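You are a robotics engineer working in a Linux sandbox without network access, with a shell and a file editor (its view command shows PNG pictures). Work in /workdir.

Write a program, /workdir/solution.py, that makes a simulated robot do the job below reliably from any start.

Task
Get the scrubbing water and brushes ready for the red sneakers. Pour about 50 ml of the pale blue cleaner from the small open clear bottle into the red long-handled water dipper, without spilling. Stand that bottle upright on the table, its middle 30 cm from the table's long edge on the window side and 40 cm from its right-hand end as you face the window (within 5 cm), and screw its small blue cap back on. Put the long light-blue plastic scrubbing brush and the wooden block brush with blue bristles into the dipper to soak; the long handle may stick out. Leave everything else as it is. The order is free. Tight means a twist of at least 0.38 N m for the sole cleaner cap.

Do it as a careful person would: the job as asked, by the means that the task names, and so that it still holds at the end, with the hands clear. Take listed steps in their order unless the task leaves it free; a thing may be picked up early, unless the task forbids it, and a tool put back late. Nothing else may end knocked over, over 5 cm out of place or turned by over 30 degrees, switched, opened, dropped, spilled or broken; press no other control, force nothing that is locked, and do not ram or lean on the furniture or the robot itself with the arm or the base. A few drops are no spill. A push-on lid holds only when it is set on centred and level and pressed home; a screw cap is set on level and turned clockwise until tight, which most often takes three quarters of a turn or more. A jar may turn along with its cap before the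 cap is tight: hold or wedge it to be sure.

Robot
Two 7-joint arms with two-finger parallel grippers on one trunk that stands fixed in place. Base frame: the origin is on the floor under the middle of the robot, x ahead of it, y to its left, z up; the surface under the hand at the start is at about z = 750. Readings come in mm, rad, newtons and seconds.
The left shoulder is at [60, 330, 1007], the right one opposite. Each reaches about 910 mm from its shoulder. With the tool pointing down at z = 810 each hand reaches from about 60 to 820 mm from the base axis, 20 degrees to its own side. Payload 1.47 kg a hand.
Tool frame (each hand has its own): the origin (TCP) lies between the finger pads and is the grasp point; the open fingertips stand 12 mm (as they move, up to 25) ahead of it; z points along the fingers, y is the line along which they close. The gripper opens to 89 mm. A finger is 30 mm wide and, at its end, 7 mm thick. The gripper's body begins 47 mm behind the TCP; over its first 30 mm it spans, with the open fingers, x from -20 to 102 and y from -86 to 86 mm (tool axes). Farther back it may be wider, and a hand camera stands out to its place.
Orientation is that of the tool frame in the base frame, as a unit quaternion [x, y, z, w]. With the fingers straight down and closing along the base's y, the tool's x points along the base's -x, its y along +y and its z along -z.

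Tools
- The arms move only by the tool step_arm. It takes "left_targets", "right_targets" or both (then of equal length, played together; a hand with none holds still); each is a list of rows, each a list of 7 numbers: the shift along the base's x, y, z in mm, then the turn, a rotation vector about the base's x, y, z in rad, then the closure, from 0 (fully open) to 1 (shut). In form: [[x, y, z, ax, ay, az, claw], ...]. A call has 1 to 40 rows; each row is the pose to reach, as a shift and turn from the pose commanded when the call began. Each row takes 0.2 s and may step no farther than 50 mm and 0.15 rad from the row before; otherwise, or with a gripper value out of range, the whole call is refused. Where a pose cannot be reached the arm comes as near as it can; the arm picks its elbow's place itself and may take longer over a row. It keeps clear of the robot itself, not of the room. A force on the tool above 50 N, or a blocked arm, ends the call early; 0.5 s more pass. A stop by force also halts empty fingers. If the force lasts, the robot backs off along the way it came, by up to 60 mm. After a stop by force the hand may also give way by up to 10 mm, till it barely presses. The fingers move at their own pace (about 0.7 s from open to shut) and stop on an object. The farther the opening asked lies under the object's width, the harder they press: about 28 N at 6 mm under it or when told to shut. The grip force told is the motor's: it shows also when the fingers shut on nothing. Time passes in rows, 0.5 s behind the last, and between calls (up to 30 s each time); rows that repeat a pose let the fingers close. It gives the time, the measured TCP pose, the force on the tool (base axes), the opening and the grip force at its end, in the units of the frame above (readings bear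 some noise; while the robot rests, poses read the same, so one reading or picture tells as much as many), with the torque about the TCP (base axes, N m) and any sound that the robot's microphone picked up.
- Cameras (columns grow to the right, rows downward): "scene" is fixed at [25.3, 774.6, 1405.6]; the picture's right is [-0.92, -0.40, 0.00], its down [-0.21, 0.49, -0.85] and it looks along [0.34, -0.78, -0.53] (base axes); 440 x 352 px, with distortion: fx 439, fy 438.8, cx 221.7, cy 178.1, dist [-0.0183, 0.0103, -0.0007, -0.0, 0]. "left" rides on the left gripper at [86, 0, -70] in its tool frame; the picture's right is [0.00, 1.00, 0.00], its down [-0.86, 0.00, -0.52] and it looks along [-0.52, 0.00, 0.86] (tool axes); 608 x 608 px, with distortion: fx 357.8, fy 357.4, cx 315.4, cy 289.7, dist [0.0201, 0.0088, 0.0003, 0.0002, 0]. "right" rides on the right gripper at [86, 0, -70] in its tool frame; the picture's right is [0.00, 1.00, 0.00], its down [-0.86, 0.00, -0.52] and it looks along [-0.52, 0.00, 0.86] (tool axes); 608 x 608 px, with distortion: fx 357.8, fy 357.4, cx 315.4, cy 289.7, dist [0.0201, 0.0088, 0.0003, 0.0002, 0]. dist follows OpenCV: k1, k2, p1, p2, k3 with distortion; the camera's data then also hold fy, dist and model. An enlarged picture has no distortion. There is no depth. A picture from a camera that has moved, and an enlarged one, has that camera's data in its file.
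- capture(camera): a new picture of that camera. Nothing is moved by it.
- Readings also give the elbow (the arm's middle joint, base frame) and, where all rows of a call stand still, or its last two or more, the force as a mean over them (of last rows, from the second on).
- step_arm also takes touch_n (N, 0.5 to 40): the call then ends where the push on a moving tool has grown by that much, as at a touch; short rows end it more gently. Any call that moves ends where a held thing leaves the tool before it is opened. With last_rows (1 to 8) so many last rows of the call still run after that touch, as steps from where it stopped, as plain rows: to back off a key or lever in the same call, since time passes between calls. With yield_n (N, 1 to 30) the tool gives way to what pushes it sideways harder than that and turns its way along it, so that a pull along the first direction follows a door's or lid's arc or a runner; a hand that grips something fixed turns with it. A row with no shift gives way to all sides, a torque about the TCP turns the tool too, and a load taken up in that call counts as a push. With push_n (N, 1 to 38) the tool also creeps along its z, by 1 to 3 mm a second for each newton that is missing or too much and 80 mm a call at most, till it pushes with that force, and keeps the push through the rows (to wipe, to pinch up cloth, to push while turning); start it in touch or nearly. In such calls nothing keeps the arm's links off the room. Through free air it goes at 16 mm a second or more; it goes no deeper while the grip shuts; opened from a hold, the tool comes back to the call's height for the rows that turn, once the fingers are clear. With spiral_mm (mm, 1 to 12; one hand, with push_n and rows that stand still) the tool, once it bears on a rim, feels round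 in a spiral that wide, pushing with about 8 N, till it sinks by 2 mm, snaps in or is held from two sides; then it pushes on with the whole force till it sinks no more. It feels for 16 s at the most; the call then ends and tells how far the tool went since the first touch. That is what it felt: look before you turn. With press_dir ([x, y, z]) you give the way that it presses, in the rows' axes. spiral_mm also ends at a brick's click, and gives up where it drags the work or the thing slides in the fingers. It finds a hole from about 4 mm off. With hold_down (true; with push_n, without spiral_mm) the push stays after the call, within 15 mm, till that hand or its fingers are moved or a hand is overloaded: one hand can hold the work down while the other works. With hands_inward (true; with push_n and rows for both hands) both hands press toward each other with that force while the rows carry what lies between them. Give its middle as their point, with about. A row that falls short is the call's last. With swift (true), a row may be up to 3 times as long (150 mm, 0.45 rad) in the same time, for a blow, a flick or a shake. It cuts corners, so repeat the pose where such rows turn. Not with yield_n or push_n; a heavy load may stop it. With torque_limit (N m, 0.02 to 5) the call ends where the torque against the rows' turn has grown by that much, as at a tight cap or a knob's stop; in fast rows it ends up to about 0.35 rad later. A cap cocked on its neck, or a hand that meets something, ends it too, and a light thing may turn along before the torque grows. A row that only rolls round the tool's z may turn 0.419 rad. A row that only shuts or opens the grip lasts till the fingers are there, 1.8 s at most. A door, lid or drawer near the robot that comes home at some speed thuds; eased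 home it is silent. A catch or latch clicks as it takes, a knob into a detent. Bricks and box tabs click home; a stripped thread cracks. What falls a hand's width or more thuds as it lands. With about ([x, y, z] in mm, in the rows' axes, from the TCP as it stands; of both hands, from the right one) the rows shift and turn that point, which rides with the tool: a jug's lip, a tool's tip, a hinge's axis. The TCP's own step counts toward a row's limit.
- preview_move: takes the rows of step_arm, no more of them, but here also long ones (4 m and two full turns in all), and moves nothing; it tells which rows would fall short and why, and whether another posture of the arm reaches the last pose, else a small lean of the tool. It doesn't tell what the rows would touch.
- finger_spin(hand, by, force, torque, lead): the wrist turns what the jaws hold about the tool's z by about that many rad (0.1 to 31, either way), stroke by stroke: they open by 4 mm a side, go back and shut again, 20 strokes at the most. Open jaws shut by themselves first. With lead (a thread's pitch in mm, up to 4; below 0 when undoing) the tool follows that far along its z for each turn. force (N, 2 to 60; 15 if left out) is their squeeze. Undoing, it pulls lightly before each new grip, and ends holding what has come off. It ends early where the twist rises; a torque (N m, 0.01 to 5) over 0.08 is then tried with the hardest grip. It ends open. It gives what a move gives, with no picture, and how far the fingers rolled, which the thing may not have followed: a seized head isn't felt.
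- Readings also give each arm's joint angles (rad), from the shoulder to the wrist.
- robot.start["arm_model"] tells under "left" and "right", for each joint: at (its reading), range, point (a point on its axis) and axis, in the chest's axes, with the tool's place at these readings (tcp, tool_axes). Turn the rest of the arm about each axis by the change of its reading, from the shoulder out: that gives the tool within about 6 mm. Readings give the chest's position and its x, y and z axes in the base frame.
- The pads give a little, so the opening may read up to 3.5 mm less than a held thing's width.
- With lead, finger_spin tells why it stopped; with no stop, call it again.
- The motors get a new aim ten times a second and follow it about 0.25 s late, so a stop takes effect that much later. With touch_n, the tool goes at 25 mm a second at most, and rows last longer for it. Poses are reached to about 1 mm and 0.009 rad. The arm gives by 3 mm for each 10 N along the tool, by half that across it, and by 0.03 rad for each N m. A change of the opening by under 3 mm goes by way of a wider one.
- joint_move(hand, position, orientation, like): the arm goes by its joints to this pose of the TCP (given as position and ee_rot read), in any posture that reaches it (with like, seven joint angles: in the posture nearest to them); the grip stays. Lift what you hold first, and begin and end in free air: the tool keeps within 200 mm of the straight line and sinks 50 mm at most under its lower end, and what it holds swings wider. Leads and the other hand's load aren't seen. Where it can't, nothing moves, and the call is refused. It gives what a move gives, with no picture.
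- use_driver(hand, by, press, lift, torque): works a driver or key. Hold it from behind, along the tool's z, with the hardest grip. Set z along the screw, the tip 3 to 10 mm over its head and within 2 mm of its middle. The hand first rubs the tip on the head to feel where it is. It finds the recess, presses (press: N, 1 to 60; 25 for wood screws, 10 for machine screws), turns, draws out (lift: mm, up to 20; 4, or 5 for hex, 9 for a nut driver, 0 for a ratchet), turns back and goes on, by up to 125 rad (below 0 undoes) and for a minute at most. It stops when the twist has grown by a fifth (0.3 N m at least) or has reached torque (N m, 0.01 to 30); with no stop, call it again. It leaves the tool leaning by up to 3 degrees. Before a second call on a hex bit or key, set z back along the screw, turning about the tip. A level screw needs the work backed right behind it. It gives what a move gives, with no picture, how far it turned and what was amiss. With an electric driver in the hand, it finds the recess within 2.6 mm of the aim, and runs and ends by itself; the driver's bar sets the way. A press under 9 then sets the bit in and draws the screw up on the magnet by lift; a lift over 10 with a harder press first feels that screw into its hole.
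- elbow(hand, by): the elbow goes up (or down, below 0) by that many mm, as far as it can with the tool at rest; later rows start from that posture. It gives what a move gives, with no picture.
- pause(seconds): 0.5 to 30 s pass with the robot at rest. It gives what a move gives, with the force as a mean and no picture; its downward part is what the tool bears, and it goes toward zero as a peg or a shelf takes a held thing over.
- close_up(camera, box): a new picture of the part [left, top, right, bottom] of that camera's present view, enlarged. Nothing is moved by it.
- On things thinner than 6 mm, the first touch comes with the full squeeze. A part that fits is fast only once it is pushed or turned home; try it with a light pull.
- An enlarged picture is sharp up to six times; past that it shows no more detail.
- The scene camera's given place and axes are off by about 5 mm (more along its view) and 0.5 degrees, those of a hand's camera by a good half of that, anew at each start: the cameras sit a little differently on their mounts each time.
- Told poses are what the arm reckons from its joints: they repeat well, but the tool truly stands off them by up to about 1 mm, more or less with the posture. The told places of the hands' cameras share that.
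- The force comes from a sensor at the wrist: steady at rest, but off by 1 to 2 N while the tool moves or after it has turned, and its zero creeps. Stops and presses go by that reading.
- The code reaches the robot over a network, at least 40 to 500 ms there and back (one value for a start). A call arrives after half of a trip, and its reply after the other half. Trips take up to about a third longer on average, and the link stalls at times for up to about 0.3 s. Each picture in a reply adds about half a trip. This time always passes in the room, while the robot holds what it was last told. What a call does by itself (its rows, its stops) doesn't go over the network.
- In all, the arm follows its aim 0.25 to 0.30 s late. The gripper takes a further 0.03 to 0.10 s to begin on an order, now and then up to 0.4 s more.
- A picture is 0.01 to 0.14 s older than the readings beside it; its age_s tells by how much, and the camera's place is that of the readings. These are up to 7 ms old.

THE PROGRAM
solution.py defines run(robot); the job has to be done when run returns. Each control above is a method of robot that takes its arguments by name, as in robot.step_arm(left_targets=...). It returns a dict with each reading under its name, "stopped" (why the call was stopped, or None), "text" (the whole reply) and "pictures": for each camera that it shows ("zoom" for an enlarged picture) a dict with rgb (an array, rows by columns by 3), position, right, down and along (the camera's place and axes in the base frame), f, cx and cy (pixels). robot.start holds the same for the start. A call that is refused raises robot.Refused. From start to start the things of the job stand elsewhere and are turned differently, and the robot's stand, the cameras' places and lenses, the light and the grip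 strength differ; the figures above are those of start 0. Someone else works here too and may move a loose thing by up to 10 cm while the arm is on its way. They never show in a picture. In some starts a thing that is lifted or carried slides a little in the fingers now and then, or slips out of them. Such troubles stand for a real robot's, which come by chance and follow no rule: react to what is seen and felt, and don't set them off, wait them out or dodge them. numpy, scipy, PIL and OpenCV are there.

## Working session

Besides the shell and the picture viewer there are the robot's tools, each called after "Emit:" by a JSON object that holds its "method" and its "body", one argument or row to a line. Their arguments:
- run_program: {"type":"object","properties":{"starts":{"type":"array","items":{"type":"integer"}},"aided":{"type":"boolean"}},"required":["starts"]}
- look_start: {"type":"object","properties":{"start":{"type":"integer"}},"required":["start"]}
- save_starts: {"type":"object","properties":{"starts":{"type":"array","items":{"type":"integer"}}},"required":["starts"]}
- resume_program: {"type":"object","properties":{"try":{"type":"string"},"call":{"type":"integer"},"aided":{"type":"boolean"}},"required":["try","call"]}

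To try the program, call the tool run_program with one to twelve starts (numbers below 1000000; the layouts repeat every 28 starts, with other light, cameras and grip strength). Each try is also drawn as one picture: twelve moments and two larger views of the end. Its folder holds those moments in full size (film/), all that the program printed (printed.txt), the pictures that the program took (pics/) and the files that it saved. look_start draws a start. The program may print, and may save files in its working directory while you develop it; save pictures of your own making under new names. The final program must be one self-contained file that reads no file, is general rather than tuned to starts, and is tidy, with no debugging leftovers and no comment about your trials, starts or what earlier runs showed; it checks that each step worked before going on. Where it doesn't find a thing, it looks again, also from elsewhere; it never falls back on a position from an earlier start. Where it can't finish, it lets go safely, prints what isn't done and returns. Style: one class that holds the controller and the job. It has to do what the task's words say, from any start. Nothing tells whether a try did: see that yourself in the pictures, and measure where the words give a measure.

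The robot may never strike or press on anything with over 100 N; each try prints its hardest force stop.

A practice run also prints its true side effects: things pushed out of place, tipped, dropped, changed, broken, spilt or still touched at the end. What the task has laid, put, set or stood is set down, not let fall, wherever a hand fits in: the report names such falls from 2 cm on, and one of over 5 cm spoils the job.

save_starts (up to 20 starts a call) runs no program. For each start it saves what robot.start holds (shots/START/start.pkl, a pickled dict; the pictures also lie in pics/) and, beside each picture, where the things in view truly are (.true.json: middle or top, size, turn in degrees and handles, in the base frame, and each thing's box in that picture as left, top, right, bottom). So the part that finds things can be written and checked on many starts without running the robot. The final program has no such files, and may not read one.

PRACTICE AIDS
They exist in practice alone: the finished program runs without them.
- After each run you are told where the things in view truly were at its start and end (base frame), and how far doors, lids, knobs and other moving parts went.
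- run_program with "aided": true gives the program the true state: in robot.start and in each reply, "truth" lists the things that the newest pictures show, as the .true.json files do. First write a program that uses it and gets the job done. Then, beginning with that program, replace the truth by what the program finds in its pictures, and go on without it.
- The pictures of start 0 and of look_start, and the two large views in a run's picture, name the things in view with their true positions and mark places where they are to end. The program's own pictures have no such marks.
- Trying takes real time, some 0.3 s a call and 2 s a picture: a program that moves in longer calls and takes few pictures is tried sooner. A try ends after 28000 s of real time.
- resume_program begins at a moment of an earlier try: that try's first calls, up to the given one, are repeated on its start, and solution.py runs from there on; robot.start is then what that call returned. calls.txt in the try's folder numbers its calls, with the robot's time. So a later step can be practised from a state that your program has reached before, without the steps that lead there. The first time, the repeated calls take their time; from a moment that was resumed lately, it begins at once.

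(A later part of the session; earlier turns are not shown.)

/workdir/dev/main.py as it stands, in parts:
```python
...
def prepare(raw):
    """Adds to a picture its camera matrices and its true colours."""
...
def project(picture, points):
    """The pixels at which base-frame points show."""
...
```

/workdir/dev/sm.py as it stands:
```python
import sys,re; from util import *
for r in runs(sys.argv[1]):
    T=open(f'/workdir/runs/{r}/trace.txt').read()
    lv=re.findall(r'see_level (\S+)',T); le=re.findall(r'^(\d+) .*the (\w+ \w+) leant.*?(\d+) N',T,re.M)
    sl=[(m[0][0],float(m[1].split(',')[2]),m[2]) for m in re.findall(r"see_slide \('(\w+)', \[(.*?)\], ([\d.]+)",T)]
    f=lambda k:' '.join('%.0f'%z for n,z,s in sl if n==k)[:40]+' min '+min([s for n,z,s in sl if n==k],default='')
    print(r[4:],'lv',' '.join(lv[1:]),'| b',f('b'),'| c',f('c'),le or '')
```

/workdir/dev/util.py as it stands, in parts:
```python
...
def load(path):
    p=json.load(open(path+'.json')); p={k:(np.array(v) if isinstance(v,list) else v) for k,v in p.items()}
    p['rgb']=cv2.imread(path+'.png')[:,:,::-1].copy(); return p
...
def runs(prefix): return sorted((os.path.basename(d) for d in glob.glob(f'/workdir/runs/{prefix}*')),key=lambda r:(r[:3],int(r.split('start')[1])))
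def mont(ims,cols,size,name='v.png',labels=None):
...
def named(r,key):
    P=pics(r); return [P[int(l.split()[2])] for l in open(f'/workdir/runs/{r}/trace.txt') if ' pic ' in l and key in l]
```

Emit:
{"method": "run_program", "body": {
  "starts": [16,10,26,27,559,553,527,28,29,30,31,32],
  "aided": true
}}

```text
start 16: the program ran to its end; ended at 293 s after 174 calls; force stops 0; side effects: none; picture: runs/019_start16/film.png
truly, at the start (base frame, mm): sole cleaner bottle middle [666.0, -106.0, 808.0], turned -53.0 degrees; red water dipper middle [318.0, -41.0, 812.0], turned -125.0 degrees; right table top top [556.0, -380.0, 750.0], turned -90.0 degrees; blue scrubbing brush middle [339.0, 197.0, 765.0], turned -111.0 degrees; blue-bristled block brush middle [245.0, 120.0, 771.0], turned -90.0 degrees; soap pump middle [449.0, 102.0, 912.0], slid to -0.0 (shut 0.0, open 10.0); pump top middle [448.0, 106.0, 823.0], turned -90.0 degrees; white spray cap middle [539.0, 68.0, 867.0], turned -102.0 degrees; white cleaner spray button middle [542.0, 111.0, 856.0], slid to -0.0 (shut 0.0, open 4.0); clear spray cap middle [542.0, 111.0, 848.0], turned -90.0 degrees; soap pump bottle middle [448.0, 106.0, 813.0], turned -90.0 degrees; waterproofing spray can middle [539.0, 68.0, 805.0], turned -102.0 degrees; white cleaner spray middle [542.0, 111.0, 798.0], turned -90.0 degrees; right red sneaker middle [485.0, 354.0, 801.0], turned -41.0 degrees; sole cleaner cap middle [470.0, -230.0, 757.0], turned -90.0 degrees
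truly, at the end (base frame, mm): sole cleaner bottle middle [609.0, -211.0, 808.0], turned -61.0 degrees; red water dipper middle [318.0, -41.0, 812.0], turned -125.0 degrees; right table top top [556.0, -380.0, 750.0], turned -90.0 degrees; blue scrubbing brush middle [322.0, 34.0, 868.0], turned 131.0 degrees; blue-bristled block brush middle [369.0, 34.0, 817.0], turned 149.0 degrees; soap pump middle [449.0, 102.0, 912.0], slid to -0.0 (shut 0.0, open 10.0); pump top middle [448.0, 106.0, 823.0], turned -90.0 degrees; glass jar middle [615.0, -415.0, 836.0], turned -90.0 degrees; small spray bottle trigger middle [790.0, -521.0, 930.0], turned to -0.0 degrees (shut 0.0, open 20.0); sole cleaner cap middle [609.0, -211.0, 862.0], turned 133.0 degrees; white spray cap middle [539.0, 68.0, 867.0], turned -102.0 degrees; soap pump bottle middle [448.0, 106.0, 813.0], turned -90.0 degrees; white cleaner spray button middle [542.0, 111.0, 856.0], slid to -0.0 (shut 0.0, open 4.0); clear spray cap middle [542.0, 111.0, 848.0], turned -90.0 degrees; waterproofing spray can middle [539.0, 68.0, 805.0], turned -102.0 degrees; white cleaner spray middle [542.0, 111.0, 798.0], turned -90.0 degrees
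truly, parts that move: soap pump slides from 0 (shut) to 10 (open) mm: -0 at the start, -0 to -0 on the way, -0 at the end; white cleaner spray button slides from 0 (shut) to 4 (open) mm: -0 at the start, -0 to -0 on the way, -0 at the end; small spray bottle trigger turns from 0 (shut) to 20 (open) degrees: -0 at the start, -0 to -0 on the way, -0 at the end
Poured about 50 ml of the cleaner.
The cap is tight after 353 degrees.
The block brush is in the dipper.
Mishap: the long brush does not show in the dipper.
The long brush is in the dipper.
The job is done.

start 10: the program ran to its end; ended at 260 s after 162 calls; force stops 0; side effects: none; picture: runs/019_start10/film.png
truly, at the start (base frame, mm): sole cleaner bottle middle [631.0, -59.0, 808.0], turned 18.0 degrees; red water dipper middle [318.0, 9.0, 812.0], turned -125.0 degrees; right table top top [556.0, -330.0, 750.0], turned -90.0 degrees; blue scrubbing brush middle [339.0, 247.0, 765.0], turned -111.0 degrees; blue-bristled block brush middle [245.0, 170.0, 771.0], turned -90.0 degrees; soap pump middle [449.0, 152.0, 912.0], slid to -0.0 (shut 0.0, open 10.0); pump top middle [448.0, 156.0, 823.0], turned -90.0 degrees; white spray cap middle [539.0, 118.0, 867.0], turned -102.0 degrees; white cleaner spray button middle [542.0, 161.0, 856.0], slid to -0.0 (shut 0.0, open 4.0); soap pump bottle middle [448.0, 156.0, 813.0], turned -90.0 degrees; clear spray cap middle [542.0, 161.0, 848.0], turned -90.0 degrees; waterproofing spray can middle [539.0, 118.0, 805.0], turned -102.0 degrees; white cleaner spray middle [542.0, 161.0, 798.0], turned -90.0 degrees; sole cleaner cap middle [470.0, -180.0, 757.0], turned -90.0 degrees; right red sneaker middle [485.0, 403.0, 801.0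], turned -41.0 degrees; phone middle [346.0, -302.0, 755.0], turned -95.0 degrees
truly, at the end (base frame, mm): sole cleaner bottle middle [614.0, -169.0, 808.0], turned -4.0 degrees; red water dipper middle [318.0, 9.0, 812.0], turned -125.0 degrees; right table top top [556.0, -330.0, 750.0], turned -90.0 degrees; blue scrubbing brush middle [315.0, 85.0, 872.0], turned 127.0 degrees; blue-bristled block brush middle [367.0, 79.0, 822.0], turned 145.0 degrees; soap pump middle [449.0, 152.0, 912.0], slid to -0.0 (shut 0.0, open 10.0); pump top middle [448.0, 156.0, 823.0], turned -90.0 degrees; glass jar middle [615.0, -365.0, 836.0], turned -90.0 degrees; small spray bottle trigger middle [789.0, -471.0, 930.0], turned to -0.0 degrees (shut 0.0, open 20.0); sole cleaner cap middle [614.0, -169.0, 862.0], turned 140.0 degrees; white spray cap middle [539.0, 118.0, 867.0], turned -102.0 degrees; soap pump bottle middle [448.0, 156.0, 813.0], turned -90.0 degrees; white cleaner spray button middle [542.0, 161.0, 856.0], slid to -0.0 (shut 0.0, open 4.0); clear spray cap middle [542.0, 161.0, 848.0], turned -90.0 degrees; waterproofing spray can middle [539.0, 118.0, 805.0], turned -102.0 degrees; white cleaner spray middle [542.0, 161.0, 798.0], turned -90.0 degrees
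truly, parts that move: soap pump slides from 0 (shut) to 10 (open) mm: -0 at the start, -0 to -0 on the way, -0 at the end; white cleaner spray button slides from 0 (shut) to 4 (open) mm: -0 at the start, -0 to -0 on the way, -0 at the end; small spray bottle trigger turns from 0 (shut) to 20 (open) degrees: -0 at the start, -0 to -0 on the way, -0 at the end
Poured about 48 ml of the cleaner.
The cap is tight after 386 degrees.
The block brush is in the dipper.
The long brush is in the dipper.
The job is done.

start 26: the program ran to its end; ended at 248 s after 156 calls; force stops 0; side effects: none; picture: runs/019_start26/film.png
truly, at the start (base frame, mm): sole cleaner bottle middle [671.0, -139.0, 808.0], turned -96.0 degrees; red water dipper middle [318.0, -41.0, 812.0], turned -125.0 degrees; right table top top [556.0, -380.0, 750.0], turned -90.0 degrees; blue scrubbing brush middle [339.0, 197.0, 765.0], turned -111.0 degrees; blue-bristled block brush middle [245.0, 120.0, 771.0], turned -90.0 degrees; soap pump middle [449.0, 102.0, 912.0], slid to -0.0 (shut 0.0, open 10.0); pump top middle [448.0, 106.0, 823.0], turned -90.0 degrees; white spray cap middle [539.0, 68.0, 867.0], turned -102.0 degrees; white cleaner spray button middle [542.0, 111.0, 856.0], slid to -0.0 (shut 0.0, open 4.0); clear spray cap middle [542.0, 111.0, 848.0], turned -90.0 degrees; soap pump bottle middle [448.0, 106.0, 813.0], turned -90.0 degrees; waterproofing spray can middle [539.0, 68.0, 805.0], turned -102.0 degrees; white cleaner spray middle [542.0, 111.0, 798.0], turned -90.0 degrees
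truly, at the end (base frame, mm): sole cleaner bottle middle [602.0, -215.0, 808.0], turned -95.0 degrees; red water dipper middle [319.0, -41.0, 812.0], turned -125.0 degrees; right table top top [556.0, -380.0, 750.0], turned -90.0 degrees; blue scrubbing brush middle [323.0, 35.0, 869.0], turned 130.0 degrees; blue-bristled block brush middle [368.0, 34.0, 817.0], turned 151.0 degrees; soap pump middle [449.0, 102.0, 912.0], slid to -0.0 (shut 0.0, open 10.0); pump top middle [448.0, 106.0, 823.0], turned -90.0 degrees; glass jar middle [615.0, -415.0, 836.0], turned -90.0 degrees; sole cleaner cap middle [602.0, -215.0, 862.0], turned 118.0 degrees; small spray bottle trigger middle [789.0, -521.0, 930.0], turned to -0.0 degrees (shut 0.0, open 20.0); white spray cap middle [539.0, 68.0, 867.0], turned -102.0 degrees; soap pump bottle middle [448.0, 106.0, 813.0], turned -90.0 degrees; white cleaner spray button middle [542.0, 111.0, 856.0], slid to -0.0 (shut 0.0, open 4.0); clear spray cap middle [542.0, 111.0, 848.0], turned -90.0 degrees; waterproofing spray can middle [539.0, 68.0, 805.0], turned -102.0 degrees; white cleaner spray middle [542.0, 111.0, 798.0], turned -90.0 degrees
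truly, parts that move: soap pump slides from 0 (shut) to 10 (open) mm: -0 at the start, -0 to -0 on the way, -0 at the end; white cleaner spray button slides from 0 (shut) to 4 (open) mm: -0 at the start, -0 to -0 on the way, -0 at the end; small spray bottle trigger turns from 0 (shut) to 20 (open) degrees: -0 at the start, -0 to -0 on the way, -0 at the end
Poured about 49 ml of the cleaner.
The cap is tight after 353 degrees.
The block brush is in the dipper.
The long brush is in the dipper.
The job is done.

start 27: the program ran to its end; ended at 264 s after 162 calls; force stops 0; side effects: none; picture: runs/019_start27/film.png
truly, at the start (base frame, mm): sole cleaner bottle middle [542.0, -132.0, 808.0], turned 7.0 degrees; red water dipper middle [318.0, -41.0, 812.0], turned -125.0 degrees; right table top top [556.0, -380.0, 750.0], turned -90.0 degrees; blue scrubbing brush middle [339.0, 197.0, 765.0], turned -111.0 degrees; blue-bristled block brush middle [245.0, 120.0, 771.0], turned -90.0 degrees; soap pump middle [449.0, 102.0, 912.0], slid to -0.0 (shut 0.0, open 10.0); pump top middle [448.0, 106.0, 823.0], turned -90.0 degrees; white spray cap middle [539.0, 68.0, 867.0], turned -102.0 degrees; white cleaner spray button middle [542.0, 111.0, 856.0], slid to -0.0 (shut 0.0, open 4.0); clear spray cap middle [542.0, 111.0, 848.0], turned -90.0 degrees; soap pump bottle middle [448.0, 106.0, 813.0], turned -90.0 degrees; waterproofing spray can middle [539.0, 68.0, 805.0], turned -102.0 degrees; white cleaner spray middle [542.0, 111.0, 798.0], turned -90.0 degrees; right red sneaker middle [485.0, 353.0, 801.0], turned -41.0 degrees; sole cleaner cap middle [470.0, -230.0, 757.0], turned -90.0 degrees; phone middle [346.0, -352.0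, 755.0], turned -95.0 degrees
truly, at the end (base frame, mm): sole cleaner bottle middle [606.0, -213.0, 808.0], turned -12.0 degrees; red water dipper middle [318.0, -41.0, 812.0], turned -125.0 degrees; right table top top [556.0, -380.0, 750.0], turned -90.0 degrees; blue scrubbing brush middle [319.0, 23.0, 868.0], turned 151.0 degrees; blue-bristled block brush middle [361.0, 38.0, 817.0], turned 170.0 degrees; soap pump middle [449.0, 102.0, 912.0], slid to -0.0 (shut 0.0, open 10.0); pump top middle [448.0, 106.0, 823.0], turned -90.0 degrees; glass jar middle [615.0, -415.0, 836.0], turned -90.0 degrees; small spray bottle trigger middle [789.0, -521.0, 930.0], turned to -0.0 degrees (shut 0.0, open 20.0); sole cleaner cap middle [606.0, -213.0, 862.0], turned 135.0 degrees; white spray cap middle [539.0, 68.0, 867.0], turned -102.0 degrees; soap pump bottle middle [448.0, 106.0, 813.0], turned -90.0 degrees; white cleaner spray button middle [542.0, 111.0, 856.0], slid to -0.0 (shut 0.0, open 4.0); clear spray cap middle [542.0, 111.0, 848.0], turned -90.0 degrees; waterproofing spray can middle [539.0, 68.0, 805.0], turned -102.0 degrees; white cleaner spray middle [542.0, 111.0, 798.0], turned -90.0 degrees
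truly, parts that move: soap pump slides from 0 (shut) to 10 (open) mm: -0 at the start, -0 to -0 on the way, -0 at the end; white cleaner spray button slides from 0 (shut) to 4 (open) mm: -0 at the start, -0 to -0 on the way, -0 at the end; small spray bottle trigger turns from 0 (shut) to 20 (open) degrees: -0 at the start, -0 to -0 on the way, -0 at the end
Poured about 48 ml of the cleaner.
The cap is tight after 353 degrees.
The block brush is in the dipper.
The long brush is in the dipper.
The job is done.

start 559: the program ran to its end; ended at 255 s after 160 calls; force stops 0; side effects: none; picture: runs/019_start559/film.png
truly, at the start (base frame, mm): sole cleaner bottle middle [542.0, -132.0, 808.0], turned 7.0 degrees; red water dipper middle [318.0, -41.0, 812.0], turned -125.0 degrees; right table top top [556.0, -380.0, 750.0], turned -90.0 degrees; blue scrubbing brush middle [339.0, 197.0, 765.0], turned -111.0 degrees; blue-bristled block brush middle [245.0, 120.0, 771.0], turned -90.0 degrees; soap pump middle [449.0, 102.0, 912.0], slid to -0.0 (shut 0.0, open 10.0); pump top middle [448.0, 106.0, 823.0], turned -90.0 degrees; white spray cap middle [539.0, 68.0, 867.0], turned -102.0 degrees; white cleaner spray button middle [542.0, 111.0, 856.0], slid to -0.0 (shut 0.0, open 4.0); clear spray cap middle [542.0, 111.0, 848.0], turned -90.0 degrees; soap pump bottle middle [448.0, 106.0, 813.0], turned -90.0 degrees; waterproofing spray can middle [539.0, 68.0, 805.0], turned -102.0 degrees; white cleaner spray middle [542.0, 111.0, 798.0], turned -90.0 degrees; right red sneaker middle [485.0, 353.0, 801.0], turned -41.0 degrees; outer lace end middle [661.0, 194.0, 788.0]
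truly, at the end (base frame, mm): sole cleaner bottle middle [606.0, -212.0, 808.0], turned -14.0 degrees; red water dipper middle [318.0, -41.0, 812.0], turned -125.0 degrees; right table top top [556.0, -380.0, 750.0], turned -90.0 degrees; blue scrubbing brush middle [325.0, 37.0, 868.0], turned 129.0 degrees; blue-bristled block brush middle [367.0, 35.0, 817.0], turned 152.0 degrees; soap pump middle [449.0, 102.0, 912.0], slid to -0.0 (shut 0.0, open 10.0); pump top middle [448.0, 106.0, 823.0], turned -90.0 degrees; glass jar middle [615.0, -415.0, 836.0], turned -90.0 degrees; sole cleaner cap middle [606.0, -212.0, 862.0], turned 119.0 degrees; small spray bottle trigger middle [789.0, -521.0, 930.0], turned to -0.0 degrees (shut 0.0, open 20.0); white spray cap middle [539.0, 68.0, 867.0], turned -102.0 degrees; soap pump bottle middle [448.0, 106.0, 813.0], turned -90.0 degrees; white cleaner spray button middle [542.0, 111.0, 856.0], slid to -0.0 (shut 0.0, open 4.0); clear spray cap middle [542.0, 111.0, 848.0], turned -90.0 degrees; waterproofing spray can middle [539.0, 68.0, 805.0], turned -102.0 degrees; white cleaner spray middle [542.0, 111.0, 798.0], turned -90.0 degrees
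truly, parts that move: soap pump slides from 0 (shut) to 10 (open) mm: -0 at the start, -0 to -0 on the way, -0 at the end; white cleaner spray button slides from 0 (shut) to 4 (open) mm: -0 at the start, -0 to -0 on the way, -0 at the end; small spray bottle trigger turns from 0 (shut) to 20 (open) degrees: -0 at the start, -0 to -0 on the way, -0 at the end
Poured about 50 ml of the cleaner.
The cap is tight after 353 degrees.
The block brush is in the dipper.
The long brush is in the dipper.
The job is done.

start 553: the program ran to its end; ended at 255 s after 162 calls; force stops 0; side effects: none; picture: runs/019_start553/film.png
truly, at the start (base frame, mm): sole cleaner bottle middle [557.0, -54.0, 808.0], turned 68.0 degrees; red water dipper middle [318.0, 9.0, 812.0], turned -125.0 degrees; right table top top [556.0, -330.0, 750.0], turned -90.0 degrees; blue scrubbing brush middle [339.0, 247.0, 765.0], turned -111.0 degrees; blue-bristled block brush middle [245.0, 170.0, 771.0], turned -90.0 degrees; soap pump middle [449.0, 152.0, 912.0], slid to -0.0 (shut 0.0, open 10.0); pump top middle [448.0, 156.0, 823.0], turned -90.0 degrees; white spray cap middle [539.0, 118.0, 867.0], turned -102.0 degrees; white cleaner spray button middle [542.0, 161.0, 856.0], slid to -0.0 (shut 0.0, open 4.0); clear spray cap middle [542.0, 161.0, 848.0], turned -90.0 degrees; soap pump bottle middle [448.0, 156.0, 813.0], turned -90.0 degrees; waterproofing spray can middle [539.0, 118.0, 805.0], turned -102.0 degrees; white cleaner spray middle [542.0, 161.0, 798.0], turned -90.0 degrees; right red sneaker middle [485.0, 404.0, 801.0], turned -41.0 degrees
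truly, at the end (base frame, mm): sole cleaner bottle middle [611.0, -164.0, 808.0], turned 47.0 degrees; red water dipper middle [319.0, 9.0, 812.0], turned -125.0 degrees; right table top top [556.0, -330.0, 750.0], turned -90.0 degrees; blue scrubbing brush middle [320.0, 75.0, 868.0], turned 149.0 degrees; blue-bristled block brush middle [361.0, 89.0, 817.0], turned 170.0 degrees; soap pump middle [449.0, 152.0, 912.0], slid to -0.0 (shut 0.0, open 10.0); pump top middle [448.0, 156.0, 823.0], turned -90.0 degrees; glass jar middle [615.0, -365.0, 836.0], turned -90.0 degrees; small spray bottle trigger middle [790.0, -471.0, 930.0], turned to -0.0 degrees (shut 0.0, open 20.0); sole cleaner cap middle [611.0, -164.0, 862.0], turned 137.0 degrees; white spray cap middle [539.0, 118.0, 867.0], turned -102.0 degrees; soap pump bottle middle [448.0, 156.0, 813.0], turned -90.0 degrees; white cleaner spray button middle [542.0, 161.0, 856.0], slid to -0.0 (shut 0.0, open 4.0); clear spray cap middle [542.0, 161.0, 848.0], turned -90.0 degrees; waterproofing spray can middle [539.0, 118.0, 805.0], turned -102.0 degrees; white cleaner spray middle [542.0, 161.0, 798.0], turned -90.0 degrees
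truly, parts that move: soap pump slides from 0 (shut) to 10 (open) mm: -0 at the start, -0 to -0 on the way, -0 at the end; white cleaner spray button slides from 0 (shut) to 4 (open) mm: -0 at the start, -0 to -0 on the way, -0 at the end; small spray bottle trigger turns from 0 (shut) to 20 (open) degrees: -0 at the start, -0 to -0 on the way, -0 at the end
Poured about 48 ml of the cleaner.
The cap is tight after 352 degrees.
The block brush is in the dipper.
The long brush is in the dipper.
The job is done.

start 527: the program ran to its end; ended at 286 s after 158 calls; force stops 0; side effects: none; picture: runs/019_start527/film.png
truly, at the start (base frame, mm): sole cleaner bottle middle [628.0, -191.0, 808.0], turned 23.0 degrees; red water dipper middle [318.0, -91.0, 812.0], turned -125.0 degrees; right table top top [556.0, -430.0, 750.0], turned -90.0 degrees; blue scrubbing brush middle [339.0, 147.0, 765.0], turned -111.0 degrees; blue-bristled block brush middle [245.0, 70.0, 771.0], turned -90.0 degrees; soap pump middle [449.0, 52.0, 912.0], slid to -0.0 (shut 0.0, open 10.0); pump top middle [448.0, 56.0, 823.0], turned -90.0 degrees; white spray cap middle [539.0, 18.0, 867.0], turned -102.0 degrees; white cleaner spray button middle [542.0, 61.0, 856.0], slid to -0.0 (shut 0.0, open 4.0); clear spray cap middle [542.0, 61.0, 848.0], turned -90.0 degrees; soap pump bottle middle [448.0, 56.0, 813.0], turned -90.0 degrees; sole cleaner cap middle [470.0, -280.0, 757.0], turned -90.0 degrees; waterproofing spray can middle [539.0, 18.0, 805.0], turned -102.0 degrees; phone middle [346.0, -402.0, 755.0], turned -95.0 degrees; white cleaner spray middle [542.0, 61.0, 798.0], turned -90.0 degrees; right red sneaker middle [485.0, 303.0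, 801.0], turned -41.0 degrees
truly, at the end (base frame, mm): sole cleaner bottle middle [604.0, -269.0, 808.0], turned 15.0 degrees; red water dipper middle [319.0, -91.0, 812.0], turned -125.0 degrees; right table top top [556.0, -430.0, 750.0], turned -90.0 degrees; blue scrubbing brush middle [326.0, -11.0, 869.0], turned 126.0 degrees; blue-bristled block brush middle [370.0, -15.0, 817.0], turned 146.0 degrees; soap pump middle [449.0, 52.0, 912.0], slid to -0.0 (shut 0.0, open 10.0); pump top middle [448.0, 56.0, 823.0], turned -90.0 degrees; glass jar middle [615.0, -465.0, 836.0], turned -90.0 degrees; small spray bottle trigger middle [789.0, -571.0, 930.0], turned to -0.0 degrees (shut 0.0, open 20.0); sole cleaner cap middle [604.0, -269.0, 862.0], turned 116.0 degrees; white spray cap middle [539.0, 18.0, 867.0], turned -102.0 degrees; soap pump bottle middle [448.0, 56.0, 813.0], turned -90.0 degrees; white cleaner spray button middle [542.0, 61.0, 856.0], slid to -0.0 (shut 0.0, open 4.0); clear spray cap middle [542.0, 61.0, 848.0], turned -90.0 degrees; waterproofing spray can middle [539.0, 18.0, 805.0], turned -102.0 degrees; white cleaner spray middle [542.0, 61.0, 798.0], turned -90.0 degrees
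truly, parts that move: soap pump slides from 0 (shut) to 10 (open) mm: -0 at the start, -0 to -0 on the way, -0 at the end; white cleaner spray button slides from 0 (shut) to 4 (open) mm: -0 at the start, -0 to -0 on the way, -0 at the end; small spray bottle trigger turns from 0 (shut) to 20 (open) degrees: -0 at the start, -0 to -0 on the way, -0 at the end
Poured about 48 ml of the cleaner.
The cap is tight after 352 degrees.
The block brush is in the dipper.
The long brush is in the dipper.
The job is done.

start 28: the program ran to its end; ended at 269 s after 169 calls; force stops 0; side effects: none; picture: runs/019_start28/film.png
truly, at the start (base frame, mm): sole cleaner bottle middle [637.0, -106.0, 808.0], turned 133.0 degrees; red water dipper middle [368.0, -41.0, 812.0], turned -125.0 degrees; right table top top [606.0, -380.0, 750.0], turned -90.0 degrees; blue scrubbing brush middle [389.0, 197.0, 765.0], turned -111.0 degrees; blue-bristled block brush middle [295.0, 120.0, 771.0], turned -90.0 degrees; soap pump middle [499.0, 102.0, 912.0], slid to -0.0 (shut 0.0, open 10.0); pump top middle [498.0, 106.0, 823.0], turned -90.0 degrees; white spray cap middle [589.0, 68.0, 867.0], turned -102.0 degrees; soap pump bottle middle [498.0, 106.0, 813.0], turned -90.0 degrees; white cleaner spray button middle [592.0, 111.0, 856.0], slid to -0.0 (shut 0.0, open 4.0); clear spray cap middle [592.0, 111.0, 848.0], turned -90.0 degrees; waterproofing spray can middle [589.0, 68.0, 805.0], turned -102.0 degrees; white cleaner spray middle [592.0, 111.0, 798.0], turned -90.0 degrees; right red sneaker middle [535.0, 353.0, 801.0], turned -41.0 degrees
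truly, at the end (base frame, mm): sole cleaner bottle middle [658.0, -218.0, 808.0], turned 95.0 degrees; red water dipper middle [368.0, -40.0, 812.0], turned -125.0 degrees; right table top top [606.0, -380.0, 750.0], turned -90.0 degrees; blue scrubbing brush middle [372.0, 32.0, 868.0], turned 139.0 degrees; blue-bristled block brush middle [420.0, 37.0, 816.0], turned 149.0 degrees; soap pump middle [499.0, 102.0, 912.0], slid to -0.0 (shut 0.0, open 10.0); pump top middle [498.0, 106.0, 823.0], turned -90.0 degrees; glass jar middle [665.0, -415.0, 836.0], turned -90.0 degrees; sole cleaner cap middle [658.0, -218.0, 862.0], turned 139.0 degrees; small spray bottle trigger middle [839.0, -521.0, 930.0], turned to -0.0 degrees (shut 0.0, open 20.0); white spray cap middle [589.0, 68.0, 867.0], turned -102.0 degrees; soap pump bottle middle [498.0, 106.0, 813.0], turned -90.0 degrees; white cleaner spray button middle [592.0, 111.0, 856.0], slid to -0.0 (shut 0.0, open 4.0); clear spray cap middle [592.0, 111.0, 848.0], turned -90.0 degrees; waterproofing spray can middle [589.0, 68.0, 805.0], turned -102.0 degrees; white cleaner spray middle [592.0, 111.0, 798.0], turned -90.0 degrees
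truly, parts that move: soap pump slides from 0 (shut) to 10 (open) mm: -0 at the start, -0 to -0 on the way, -0 at the end; white cleaner spray button slides from 0 (shut) to 4 (open) mm: -0 at the start, -0 to -0 on the way, -0 at the end; small spray bottle trigger turns from 0 (shut) to 20 (open) degrees: -0 at the start, -0 to -0 on the way, -0 at the end
Poured about 50 ml of the cleaner.
The cap is tight after 354 degrees.
The block brush is in the dipper.
The long brush is in the dipper.
The job is done.

start 29: the program ran to its end; ended at 259 s after 160 calls; force stops 0; side effects: none; picture: runs/019_start29/film.png
truly, at the start (base frame, mm): sole cleaner bottle middle [509.0, -139.0, 808.0], turned 142.0 degrees; red water dipper middle [318.0, -41.0, 812.0], turned -125.0 degrees; right table top top [556.0, -380.0, 750.0], turned -90.0 degrees; blue scrubbing brush middle [339.0, 197.0, 765.0], turned -111.0 degrees; blue-bristled block brush middle [245.0, 120.0, 771.0], turned -90.0 degrees; soap pump middle [449.0, 102.0, 912.0], slid to -0.0 (shut 0.0, open 10.0); pump top middle [448.0, 106.0, 823.0], turned -90.0 degrees; white spray cap middle [539.0, 68.0, 867.0], turned -102.0 degrees; white cleaner spray button middle [542.0, 111.0, 856.0], slid to -0.0 (shut 0.0, open 4.0); clear spray cap middle [542.0, 111.0, 848.0], turned -90.0 degrees; soap pump bottle middle [448.0, 106.0, 813.0], turned -90.0 degrees; sole cleaner cap middle [470.0, -230.0, 757.0], turned -90.0 degrees; phone middle [346.0, -352.0, 755.0], turned -95.0 degrees; waterproofing spray can middle [539.0, 68.0, 805.0], turned -102.0 degrees; white cleaner spray middle [542.0, 111.0, 798.0], turned -90.0 degrees
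truly, at the end (base frame, mm): sole cleaner bottle middle [610.0, -215.0, 808.0], turned 106.0 degrees; red water dipper middle [319.0, -41.0, 812.0], turned -125.0 degrees; right table top top [556.0, -380.0, 750.0], turned -90.0 degrees; blue scrubbing brush middle [327.0, 40.0, 868.0], turned 123.0 degrees; blue-bristled block brush middle [370.0, 35.0, 817.0], turned 144.0 degrees; soap pump middle [449.0, 102.0, 912.0], slid to -0.0 (shut 0.0, open 10.0); pump top middle [448.0, 106.0, 823.0], turned -90.0 degrees; glass jar middle [615.0, -415.0, 836.0], turned -90.0 degrees; small spray bottle trigger middle [789.0, -521.0, 930.0], turned to -0.0 degrees (shut 0.0, open 20.0); sole cleaner cap middle [610.0, -215.0, 862.0], turned 134.0 degrees; white spray cap middle [539.0, 68.0, 867.0], turned -102.0 degrees; soap pump bottle middle [448.0, 106.0, 813.0], turned -90.0 degrees; white cleaner spray button middle [542.0, 111.0, 856.0], slid to -0.0 (shut 0.0, open 4.0); clear spray cap middle [542.0, 111.0, 848.0], turned -90.0 degrees; waterproofing spray can middle [539.0, 68.0, 805.0], turned -102.0 degrees; white cleaner spray middle [542.0, 111.0, 798.0], turned -90.0 degrees
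truly, parts that move: soap pump slides from 0 (shut) to 10 (open) mm: -0 at the start, -0 to -0 on the way, -0 at the end; white cleaner spray button slides from 0 (shut) to 4 (open) mm: -0 at the start, -0 to -0 on the way, -0 at the end; small spray bottle trigger turns from 0 (shut) to 20 (open) degrees: -0 at the start, -0 to -0 on the way, -0 at the end
Poured about 50 ml of the cleaner.
The cap is tight after 353 degrees.
The block brush is in the dipper.
The long brush is in the dipper.
The job is done.

start 30: the program ran to its end; ended at 268 s after 169 calls; force stops 0; side effects: none; picture: runs/019_start30/film.png
truly, at the start (base frame, mm): sole cleaner bottle middle [640.0, -82.0, 808.0], turned 104.0 degrees; red water dipper middle [368.0, 9.0, 812.0], turned -125.0 degrees; right table top top [606.0, -330.0, 750.0], turned -90.0 degrees; blue scrubbing brush middle [389.0, 247.0, 765.0], turned -111.0 degrees; blue-bristled block brush middle [295.0, 170.0, 771.0], turned -90.0 degrees; soap pump middle [499.0, 152.0, 912.0], slid to -0.0 (shut 0.0, open 10.0); pump top middle [498.0, 156.0, 823.0], turned -90.0 degrees; white spray cap middle [589.0, 118.0, 867.0], turned -102.0 degrees; soap pump bottle middle [498.0, 156.0, 813.0], turned -90.0 degrees; white cleaner spray button middle [592.0, 161.0, 856.0], slid to -0.0 (shut 0.0, open 4.0); clear spray cap middle [592.0, 161.0, 848.0], turned -90.0 degrees; phone middle [396.0, -302.0, 755.0], turned -95.0 degrees; waterproofing spray can middle [589.0, 118.0, 805.0], turned -102.0 degrees; sole cleaner cap middle [520.0, -180.0, 757.0], turned -90.0 degrees; white cleaner spray middle [592.0, 161.0, 798.0], turned -90.0 degrees
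truly, at the end (base frame, mm): sole cleaner bottle middle [655.0, -164.0, 808.0], turned 95.0 degrees; red water dipper middle [368.0, 9.0, 812.0], turned -125.0 degrees; right table top top [606.0, -330.0, 750.0], turned -90.0 degrees; blue scrubbing brush middle [373.0, 84.0, 868.0], turned 132.0 degrees; blue-bristled block brush middle [418.0, 85.0, 817.0], turned 150.0 degrees; soap pump middle [499.0, 152.0, 912.0], slid to -0.0 (shut 0.0, open 10.0); pump top middle [498.0, 156.0, 823.0], turned -90.0 degrees; glass jar middle [665.0, -365.0, 836.0], turned -90.0 degrees; sole cleaner cap middle [655.0, -164.0, 862.0], turned 124.0 degrees; small spray bottle trigger middle [839.0, -471.0, 930.0], turned to -0.0 degrees (shut 0.0, open 20.0); white spray cap middle [589.0, 118.0, 867.0], turned -102.0 degrees; soap pump bottle middle [498.0, 156.0, 813.0], turned -90.0 degrees; white cleaner spray button middle [592.0, 161.0, 856.0], slid to -0.0 (shut 0.0, open 4.0); clear spray cap middle [592.0, 161.0, 848.0], turned -90.0 degrees; waterproofing spray can middle [589.0, 118.0, 805.0], turned -102.0 degrees; white cleaner spray middle [592.0, 161.0, 798.0], turned -90.0 degrees
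truly, parts that move: soap pump slides from 0 (shut) to 10 (open) mm: -0 at the start, -0 to -0 on the way, -0 at the end; white cleaner spray button slides from 0 (shut) to 4 (open) mm: -0 at the start, -0 to -0 on the way, -0 at the end; small spray bottle trigger turns from 0 (shut) to 20 (open) degrees: -0 at the start, -0 to -0 on the way, -0 at the end
Poured about 48 ml of the cleaner.
The cap is tight after 355 degrees.
The block brush is in the dipper.
The long brush is in the dipper.
The job is done.

start 31: the program ran to its end; ended at 286 s after 162 calls; force stops 0; side effects: none; picture: runs/019_start31/film.png
truly, at the start (base frame, mm): sole cleaner bottle middle [570.0, -102.0, 808.0], turned 153.0 degrees; red water dipper middle [318.0, 9.0, 812.0], turned -125.0 degrees; right table top top [556.0, -330.0, 750.0], turned -90.0 degrees; blue scrubbing brush middle [339.0, 247.0, 765.0], turned -111.0 degrees; blue-bristled block brush middle [245.0, 170.0, 771.0], turned -90.0 degrees; soap pump middle [449.0, 152.0, 912.0], slid to -0.0 (shut 0.0, open 10.0); pump top middle [448.0, 156.0, 823.0], turned -90.0 degrees; white spray cap middle [539.0, 118.0, 867.0], turned -102.0 degrees; white cleaner spray button middle [542.0, 161.0, 856.0], slid to -0.0 (shut 0.0, open 4.0); clear spray cap middle [542.0, 161.0, 848.0], turned -90.0 degrees; soap pump bottle middle [448.0, 156.0, 813.0], turned -90.0 degrees; sole cleaner cap middle [470.0, -180.0, 757.0], turned -90.0 degrees; waterproofing spray can middle [539.0, 118.0, 805.0], turned -102.0 degrees
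truly, at the end (base frame, mm): sole cleaner bottle middle [610.0, -168.0, 808.0], turned 135.0 degrees; red water dipper middle [318.0, 9.0, 812.0], turned -125.0 degrees; right table top top [556.0, -330.0, 750.0], turned -90.0 degrees; blue scrubbing brush middle [315.0, 87.0, 872.0], turned 123.0 degrees; blue-bristled block brush middle [367.0, 79.0, 821.0], turned 142.0 degrees; soap pump middle [449.0, 152.0, 912.0], slid to -0.0 (shut 0.0, open 10.0); pump top middle [448.0, 156.0, 823.0], turned -90.0 degrees; glass jar middle [615.0, -365.0, 836.0], turned -90.0 degrees; small spray bottle trigger middle [789.0, -471.0, 930.0], turned to -0.0 degrees (shut 0.0, open 20.0); sole cleaner cap middle [610.0, -168.0, 862.0], turned 137.0 degrees; white spray cap middle [539.0, 118.0, 867.0], turned -102.0 degrees; soap pump bottle middle [448.0, 156.0, 813.0], turned -90.0 degrees; white cleaner spray button middle [542.0, 161.0, 856.0], slid to -0.0 (shut 0.0, open 4.0); clear spray cap middle [542.0, 161.0, 848.0], turned -90.0 degrees; waterproofing spray can middle [539.0, 118.0, 805.0], turned -102.0 degrees; white cleaner spray middle [542.0, 161.0, 798.0], turned -90.0 degrees
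truly, parts that move: soap pump slides from 0 (shut) to 10 (open) mm: -0 at the start, -0 to -0 on the way, -0 at the end; white cleaner spray button slides from 0 (shut) to 4 (open) mm: -0 at the start, -0 to -0 on the way, -0 at the end; small spray bottle trigger turns from 0 (shut) to 20 (open) degrees: -0 at the start, -0 to -0 on the way, -0 at the end
Poured about 52 ml of the cleaner.
The cap is tight after 353 degrees.
The block brush is in the dipper.
The long brush is in the dipper.
The job is done.

start 32: the program ran to its end; ended at 282 s after 160 calls; force stops 0; side effects: none; picture: runs/019_start32/film.png
truly, at the start (base frame, mm): sole cleaner bottle middle [638.0, -64.0, 808.0], turned -115.0 degrees; red water dipper middle [368.0, 9.0, 812.0], turned -125.0 degrees; right table top top [606.0, -330.0, 750.0], turned -90.0 degrees; blue scrubbing brush middle [389.0, 247.0, 765.0], turned -111.0 degrees; blue-bristled block brush middle [295.0, 170.0, 771.0], turned -90.0 degrees; soap pump middle [499.0, 152.0, 912.0], slid to -0.0 (shut 0.0, open 10.0); pump top middle [498.0, 156.0, 823.0], turned -90.0 degrees; white spray cap middle [589.0, 118.0, 867.0], turned -102.0 degrees; soap pump bottle middle [498.0, 156.0, 813.0], turned -90.0 degrees; white cleaner spray button middle [592.0, 161.0, 856.0], slid to -0.0 (shut 0.0, open 4.0); clear spray cap middle [592.0, 161.0, 848.0], turned -90.0 degrees; waterproofing spray can middle [589.0, 118.0, 805.0], turned -102.0 degrees; white cleaner spray middle [592.0, 161.0, 798.0], turned -90.0 degrees; right red sneaker middle [535.0, 403.0, 801.0], turned -41.0 degrees
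truly, at the end (base frame, mm): sole cleaner bottle middle [650.0, -165.0, 808.0], turned -147.0 degrees; red water dipper middle [368.0, 9.0, 812.0], turned -125.0 degrees; right table top top [606.0, -330.0, 750.0], turned -90.0 degrees; blue scrubbing brush middle [360.0, 76.0, 874.0], turned 136.0 degrees; blue-bristled block brush middle [416.0, 79.0, 819.0], turned 150.0 degrees; soap pump middle [499.0, 152.0, 912.0], slid to -0.0 (shut 0.0, open 10.0); pump top middle [498.0, 156.0, 823.0], turned -90.0 degrees; glass jar middle [665.0, -365.0, 836.0], turned -90.0 degrees; small spray bottle trigger middle [839.0, -471.0, 930.0], turned to -0.0 degrees (shut 0.0, open 20.0); sole cleaner cap middle [650.0, -165.0, 862.0], turned 139.0 degrees; white spray cap middle [589.0, 118.0, 867.0], turned -102.0 degrees; soap pump bottle middle [498.0, 156.0, 813.0], turned -90.0 degrees; white cleaner spray button middle [592.0, 161.0, 856.0], slid to -0.0 (shut 0.0, open 4.0); clear spray cap middle [592.0, 161.0, 848.0], turned -90.0 degrees; waterproofing spray can middle [589.0, 118.0, 805.0], turned -102.0 degrees; white cleaner spray middle [592.0, 161.0, 798.0], turned -90.0 degrees
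truly, parts that move: soap pump slides from 0 (shut) to 10 (open) mm: -0 at the start, -0 to -0 on the way, -0 at the end; white cleaner spray button slides from 0 (shut) to 4 (open) mm: -0 at the start, -0 to -0 on the way, -0 at the end; small spray bottle trigger turns from 0 (shut) to 20 (open) degrees: -0 at the start, -0 to -0 on the way, -0 at the end
Poured about 48 ml of the cleaner.
The cap is tight after 353 degrees.
The block brush is in the dipper.
The long brush is in the dipper.
The job is done.
```

```bash
cd /workdir/dev; export OMP_NUM_THREADS=1; python3 sm.py 019; for r in ../runs/019*; do echo -n "$(basename $r | cut -c10-):$(grep -c '     feel_rim' $r/trace.txt) "; done; echo; cat > t8.py <<'E'
import sys; from util import *; import main as M
ims=[];lab=[]
for r in runs(sys.argv[1]):
    p=M.prepare(load(named(r,'look_into_dipper')[-1])); c=np.r_[np.array([408,17])+off(r),820]
    u,v=M.project(p,c).astype(int); ims.append(p['rgb'][max(v-120,0):v+120,max(u-120,0):u+120]); lab.append(r)
mont(ims,4,330,labels=lab)
E
python3 t8.py 019
```

```text
start10 lv 72.25 37.75 | b 4 7 5 6 6 5 2 4 min 0.74 | c -3 1 0 min 0.85 
start16 lv 72.75 36.75 | b 1 2 3 2 2 -4 -3 -3 min 0.75 | c 0 0 1 min 0.68 
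start26 lv 72.25 36.75 | b -4 -4 -4 -3 -3 -4 -4 -4 min 0.88 | c -7 -8 -8 min 0.72 
start27 lv 73.25 38.25 | b -0 -0 0 -0 -0 0 -1 -1 min 0.78 | c -3 -3 -4 min 0.72 
start28 lv 73.25 37.25 | b 3 4 5 4 5 3 3 5 min 0.75 | c -2 5 5 5 min 0.61 
start29 lv 73.75 38.0 | b 4 4 4 4 5 5 4 6 min 0.79 | c 1 1 1 min 0.74 
start30 lv 71.75 36.75 | b -0 0 0 1 1 0 0 0 min 0.82 | c -5 -6 -6 -5 min 0.86 
start31 lv 73.75 36.5 | b 1 0 1 1 2 2 1 2 min 0.74 | c -5 -5 -5 min 0.81 
start32 lv 73.5 39.0 | b -4 -4 -4 -3 -2 -4 -4 -4 min 0.89 | c -4 -2 -2 min 0.74 
start527 lv 73.0 38.0 | b -6 -6 -6 -5 -5 -6 -6 -6 min 0.86 | c -12 -12 -11 min 0.69 
start553 lv 72.0 37.0 | b 4 4 3 4 4 4 4 3 min 0.85 | c -1 -1 -1 min 0.61 
start559 lv 73.25 37.25 | b -2 -2 -1 -1 -1 -0 -2 -2 min 0.81 | c -4 -4 -5 min 0.76 
10:0 16:0 26:0 27:0 28:1 29:0 30:1 31:0 32:0 527:0 553:0 559:0 
```

View /workdir/dev/v.png

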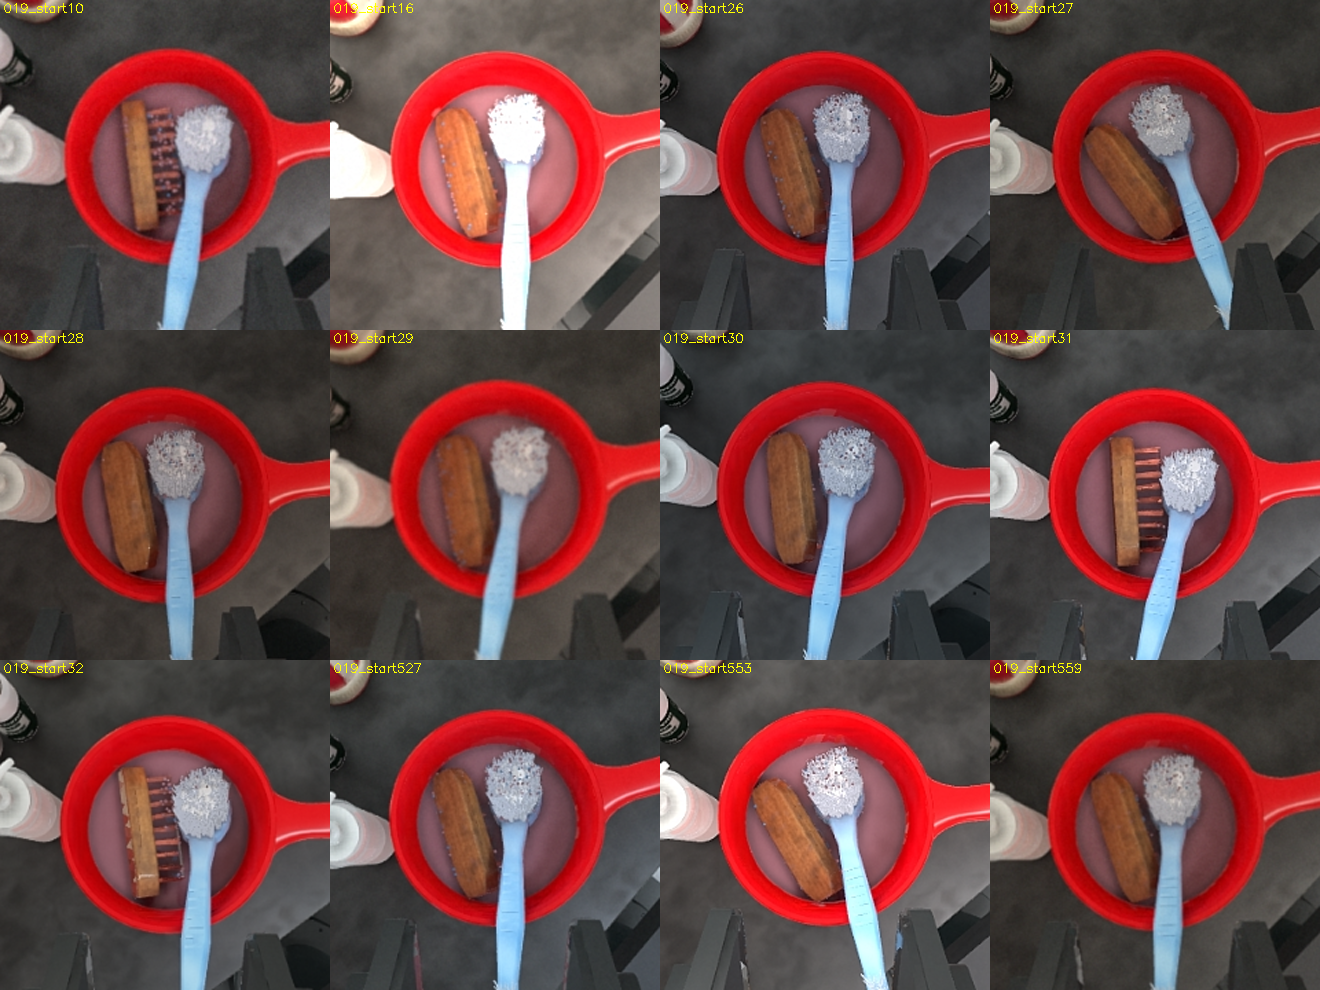

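```bash
cd /workdir/dev; for s in 28 10; do grep -n "see_slide ('cap'\|TRUE cap\|seat_cap/move\|pick_cap/take\|feel_rim \[\|centre_on_bottle {" ../runs/019_start$s/trace.txt | cut -c1-95 | head -22; done; python3 - <<'E'
from util import *
ims=[];lab=[]
for s in (28,553,527,10):
    r='019_start%d'%s
    for f in named(r,'pick_cap/check_seat')[:1]+named(r,'seat_cap/check_seat')[:2]:
        ims.append(load(f)['rgb'][270:470,210:410]); lab.append(str(s))
mont(ims,6,240,labels=lab)
E
```

```text
11:      TRUE cap [520.0, -230.0, 757.0] yaw -90.0 tilt 0 [750.0, 764.0]
120:64 93.4 pick_cap/take/grip r [521.5, -229.3, 775.6] F [-0.3, 0.1, -0.5] T [-0.02, -0.04, -0
122:      TRUE cap [522.0, -229.0, 757.0] yaw -89.0 tilt 0 [750.0, 764.0]
123:     see_slide ('cap', [0.4, -1.5, -1.9, 0.2, 4.2], 0.61) (0.3s)
127:      TRUE cap [654.0, -219.0, 920.0] yaw -137.0 tilt 0 [913.0, 927.0]
131:      TRUE cap [657.0, -215.0, 923.0] yaw 133.0 tilt 0 [915.0, 930.0]
133:     centre_on_bottle {'at': [656.6, -217.5, 750.0]} (0.6s)
135:     see_slide ('cap', [0.2, -0.9, 5.2, 0.6, 3.1], 0.93) (0.1s)
136:72 103.8 close_bottle/seat_cap/move r [656.9, -218.2, 894.0] F [0.2, -0.1, -0.4] T [0.02, 0
137:73 104.6 close_bottle/seat_cap/move r [657.2, -217.1, 887.5] F [0.4, -0.3, -0.3] T [0.04, 0
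138:74 106.4 close_bottle/seat_cap/move r [656.9, -217.2, 884.8] F [0.2, 0.1, 0.7] T [0.0, -0.0
140:      TRUE cap [657.0, -217.0, 873.0] yaw 133.0 tilt 0 [866.0, 880.0]
141:     see_slide ('cap', [-0.7, -0.7, 4.8, 0.1, 3.7], 0.99) (0.1s)
148:     feel_rim [-0.15, -0.99, 0.0] (0.0s)
149:82 114.1 close_bottle/seat_cap/move r [657.6, -218.6, 889.1] F [-0.3, 0.0, -1.0] T [0.0, -0
150:83 116.9 close_bottle/seat_cap/move r [658.1, -218.3, 877.9] F [-0.1, 0.3, 0.3] T [-0.04, -
153:      TRUE cap [658.0, -218.0, 866.0] yaw 133.0 tilt 0 [859.0, 873.0]
154:     see_slide ('cap', [-0.5, -1.0, 4.9, -0.1, 3.4], 0.97) (0.1s)
199:      TRUE cap [658.0, -218.0, 862.0] yaw 139.0 tilt 0 [855.0, 869.0]
5:      TRUE cap [470.0, -180.0, 757.0] yaw -90.0 tilt 0 [750.0, 764.0]
122:66 92.0 pick_cap/take/grip r [474.6, -179.3, 775.8] F [-0.5, -0.1, -0.2] T [0.03, -0.07, 0.
124:      TRUE cap [475.0, -179.0, 757.0] yaw -89.0 tilt 0 [750.0, 764.0]
125:     see_slide ('cap', [3.0, -1.7, -2.7, -0.5, 3.8], 0.85) (0.3s)
129:      TRUE cap [618.0, -158.0, 918.0] yaw -136.0 tilt 1 [911.0, 925.0]
133:      TRUE cap [617.0, -163.0, 918.0] yaw 134.0 tilt 0 [911.0, 925.0]
135:     centre_on_bottle {'at': [613.4, -168.2, 750.0]} (0.7s)
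137:     see_slide ('cap', [2.7, -1.8, 0.9, -0.8, 2.4], 0.94) (0.1s)
138:74 102.4 close_bottle/seat_cap/move r [614.0, -168.0, 897.8] F [-0.4, -0.2, 0.4] T [0.04, -
139:75 103.2 close_bottle/seat_cap/move r [613.9, -168.2, 891.5] F [-0.3, 0.1, -0.1] T [-0.01, 
140:76 105.5 close_bottle/seat_cap/move r [613.6, -168.2, 882.3] F [0.0, -0.1, 0.5] T [0.02, 0.
143:      TRUE cap [614.0, -168.0, 866.0] yaw 134.0 tilt 1 [859.0, 873.0]
144:     see_slide ('cap', [2.2, -1.7, 0.4, -0.2, 2.2], 0.93) (0.1s)
189:      TRUE cap [614.0, -169.0, 862.0] yaw 140.0 tilt 0 [855.0, 869.0]
```

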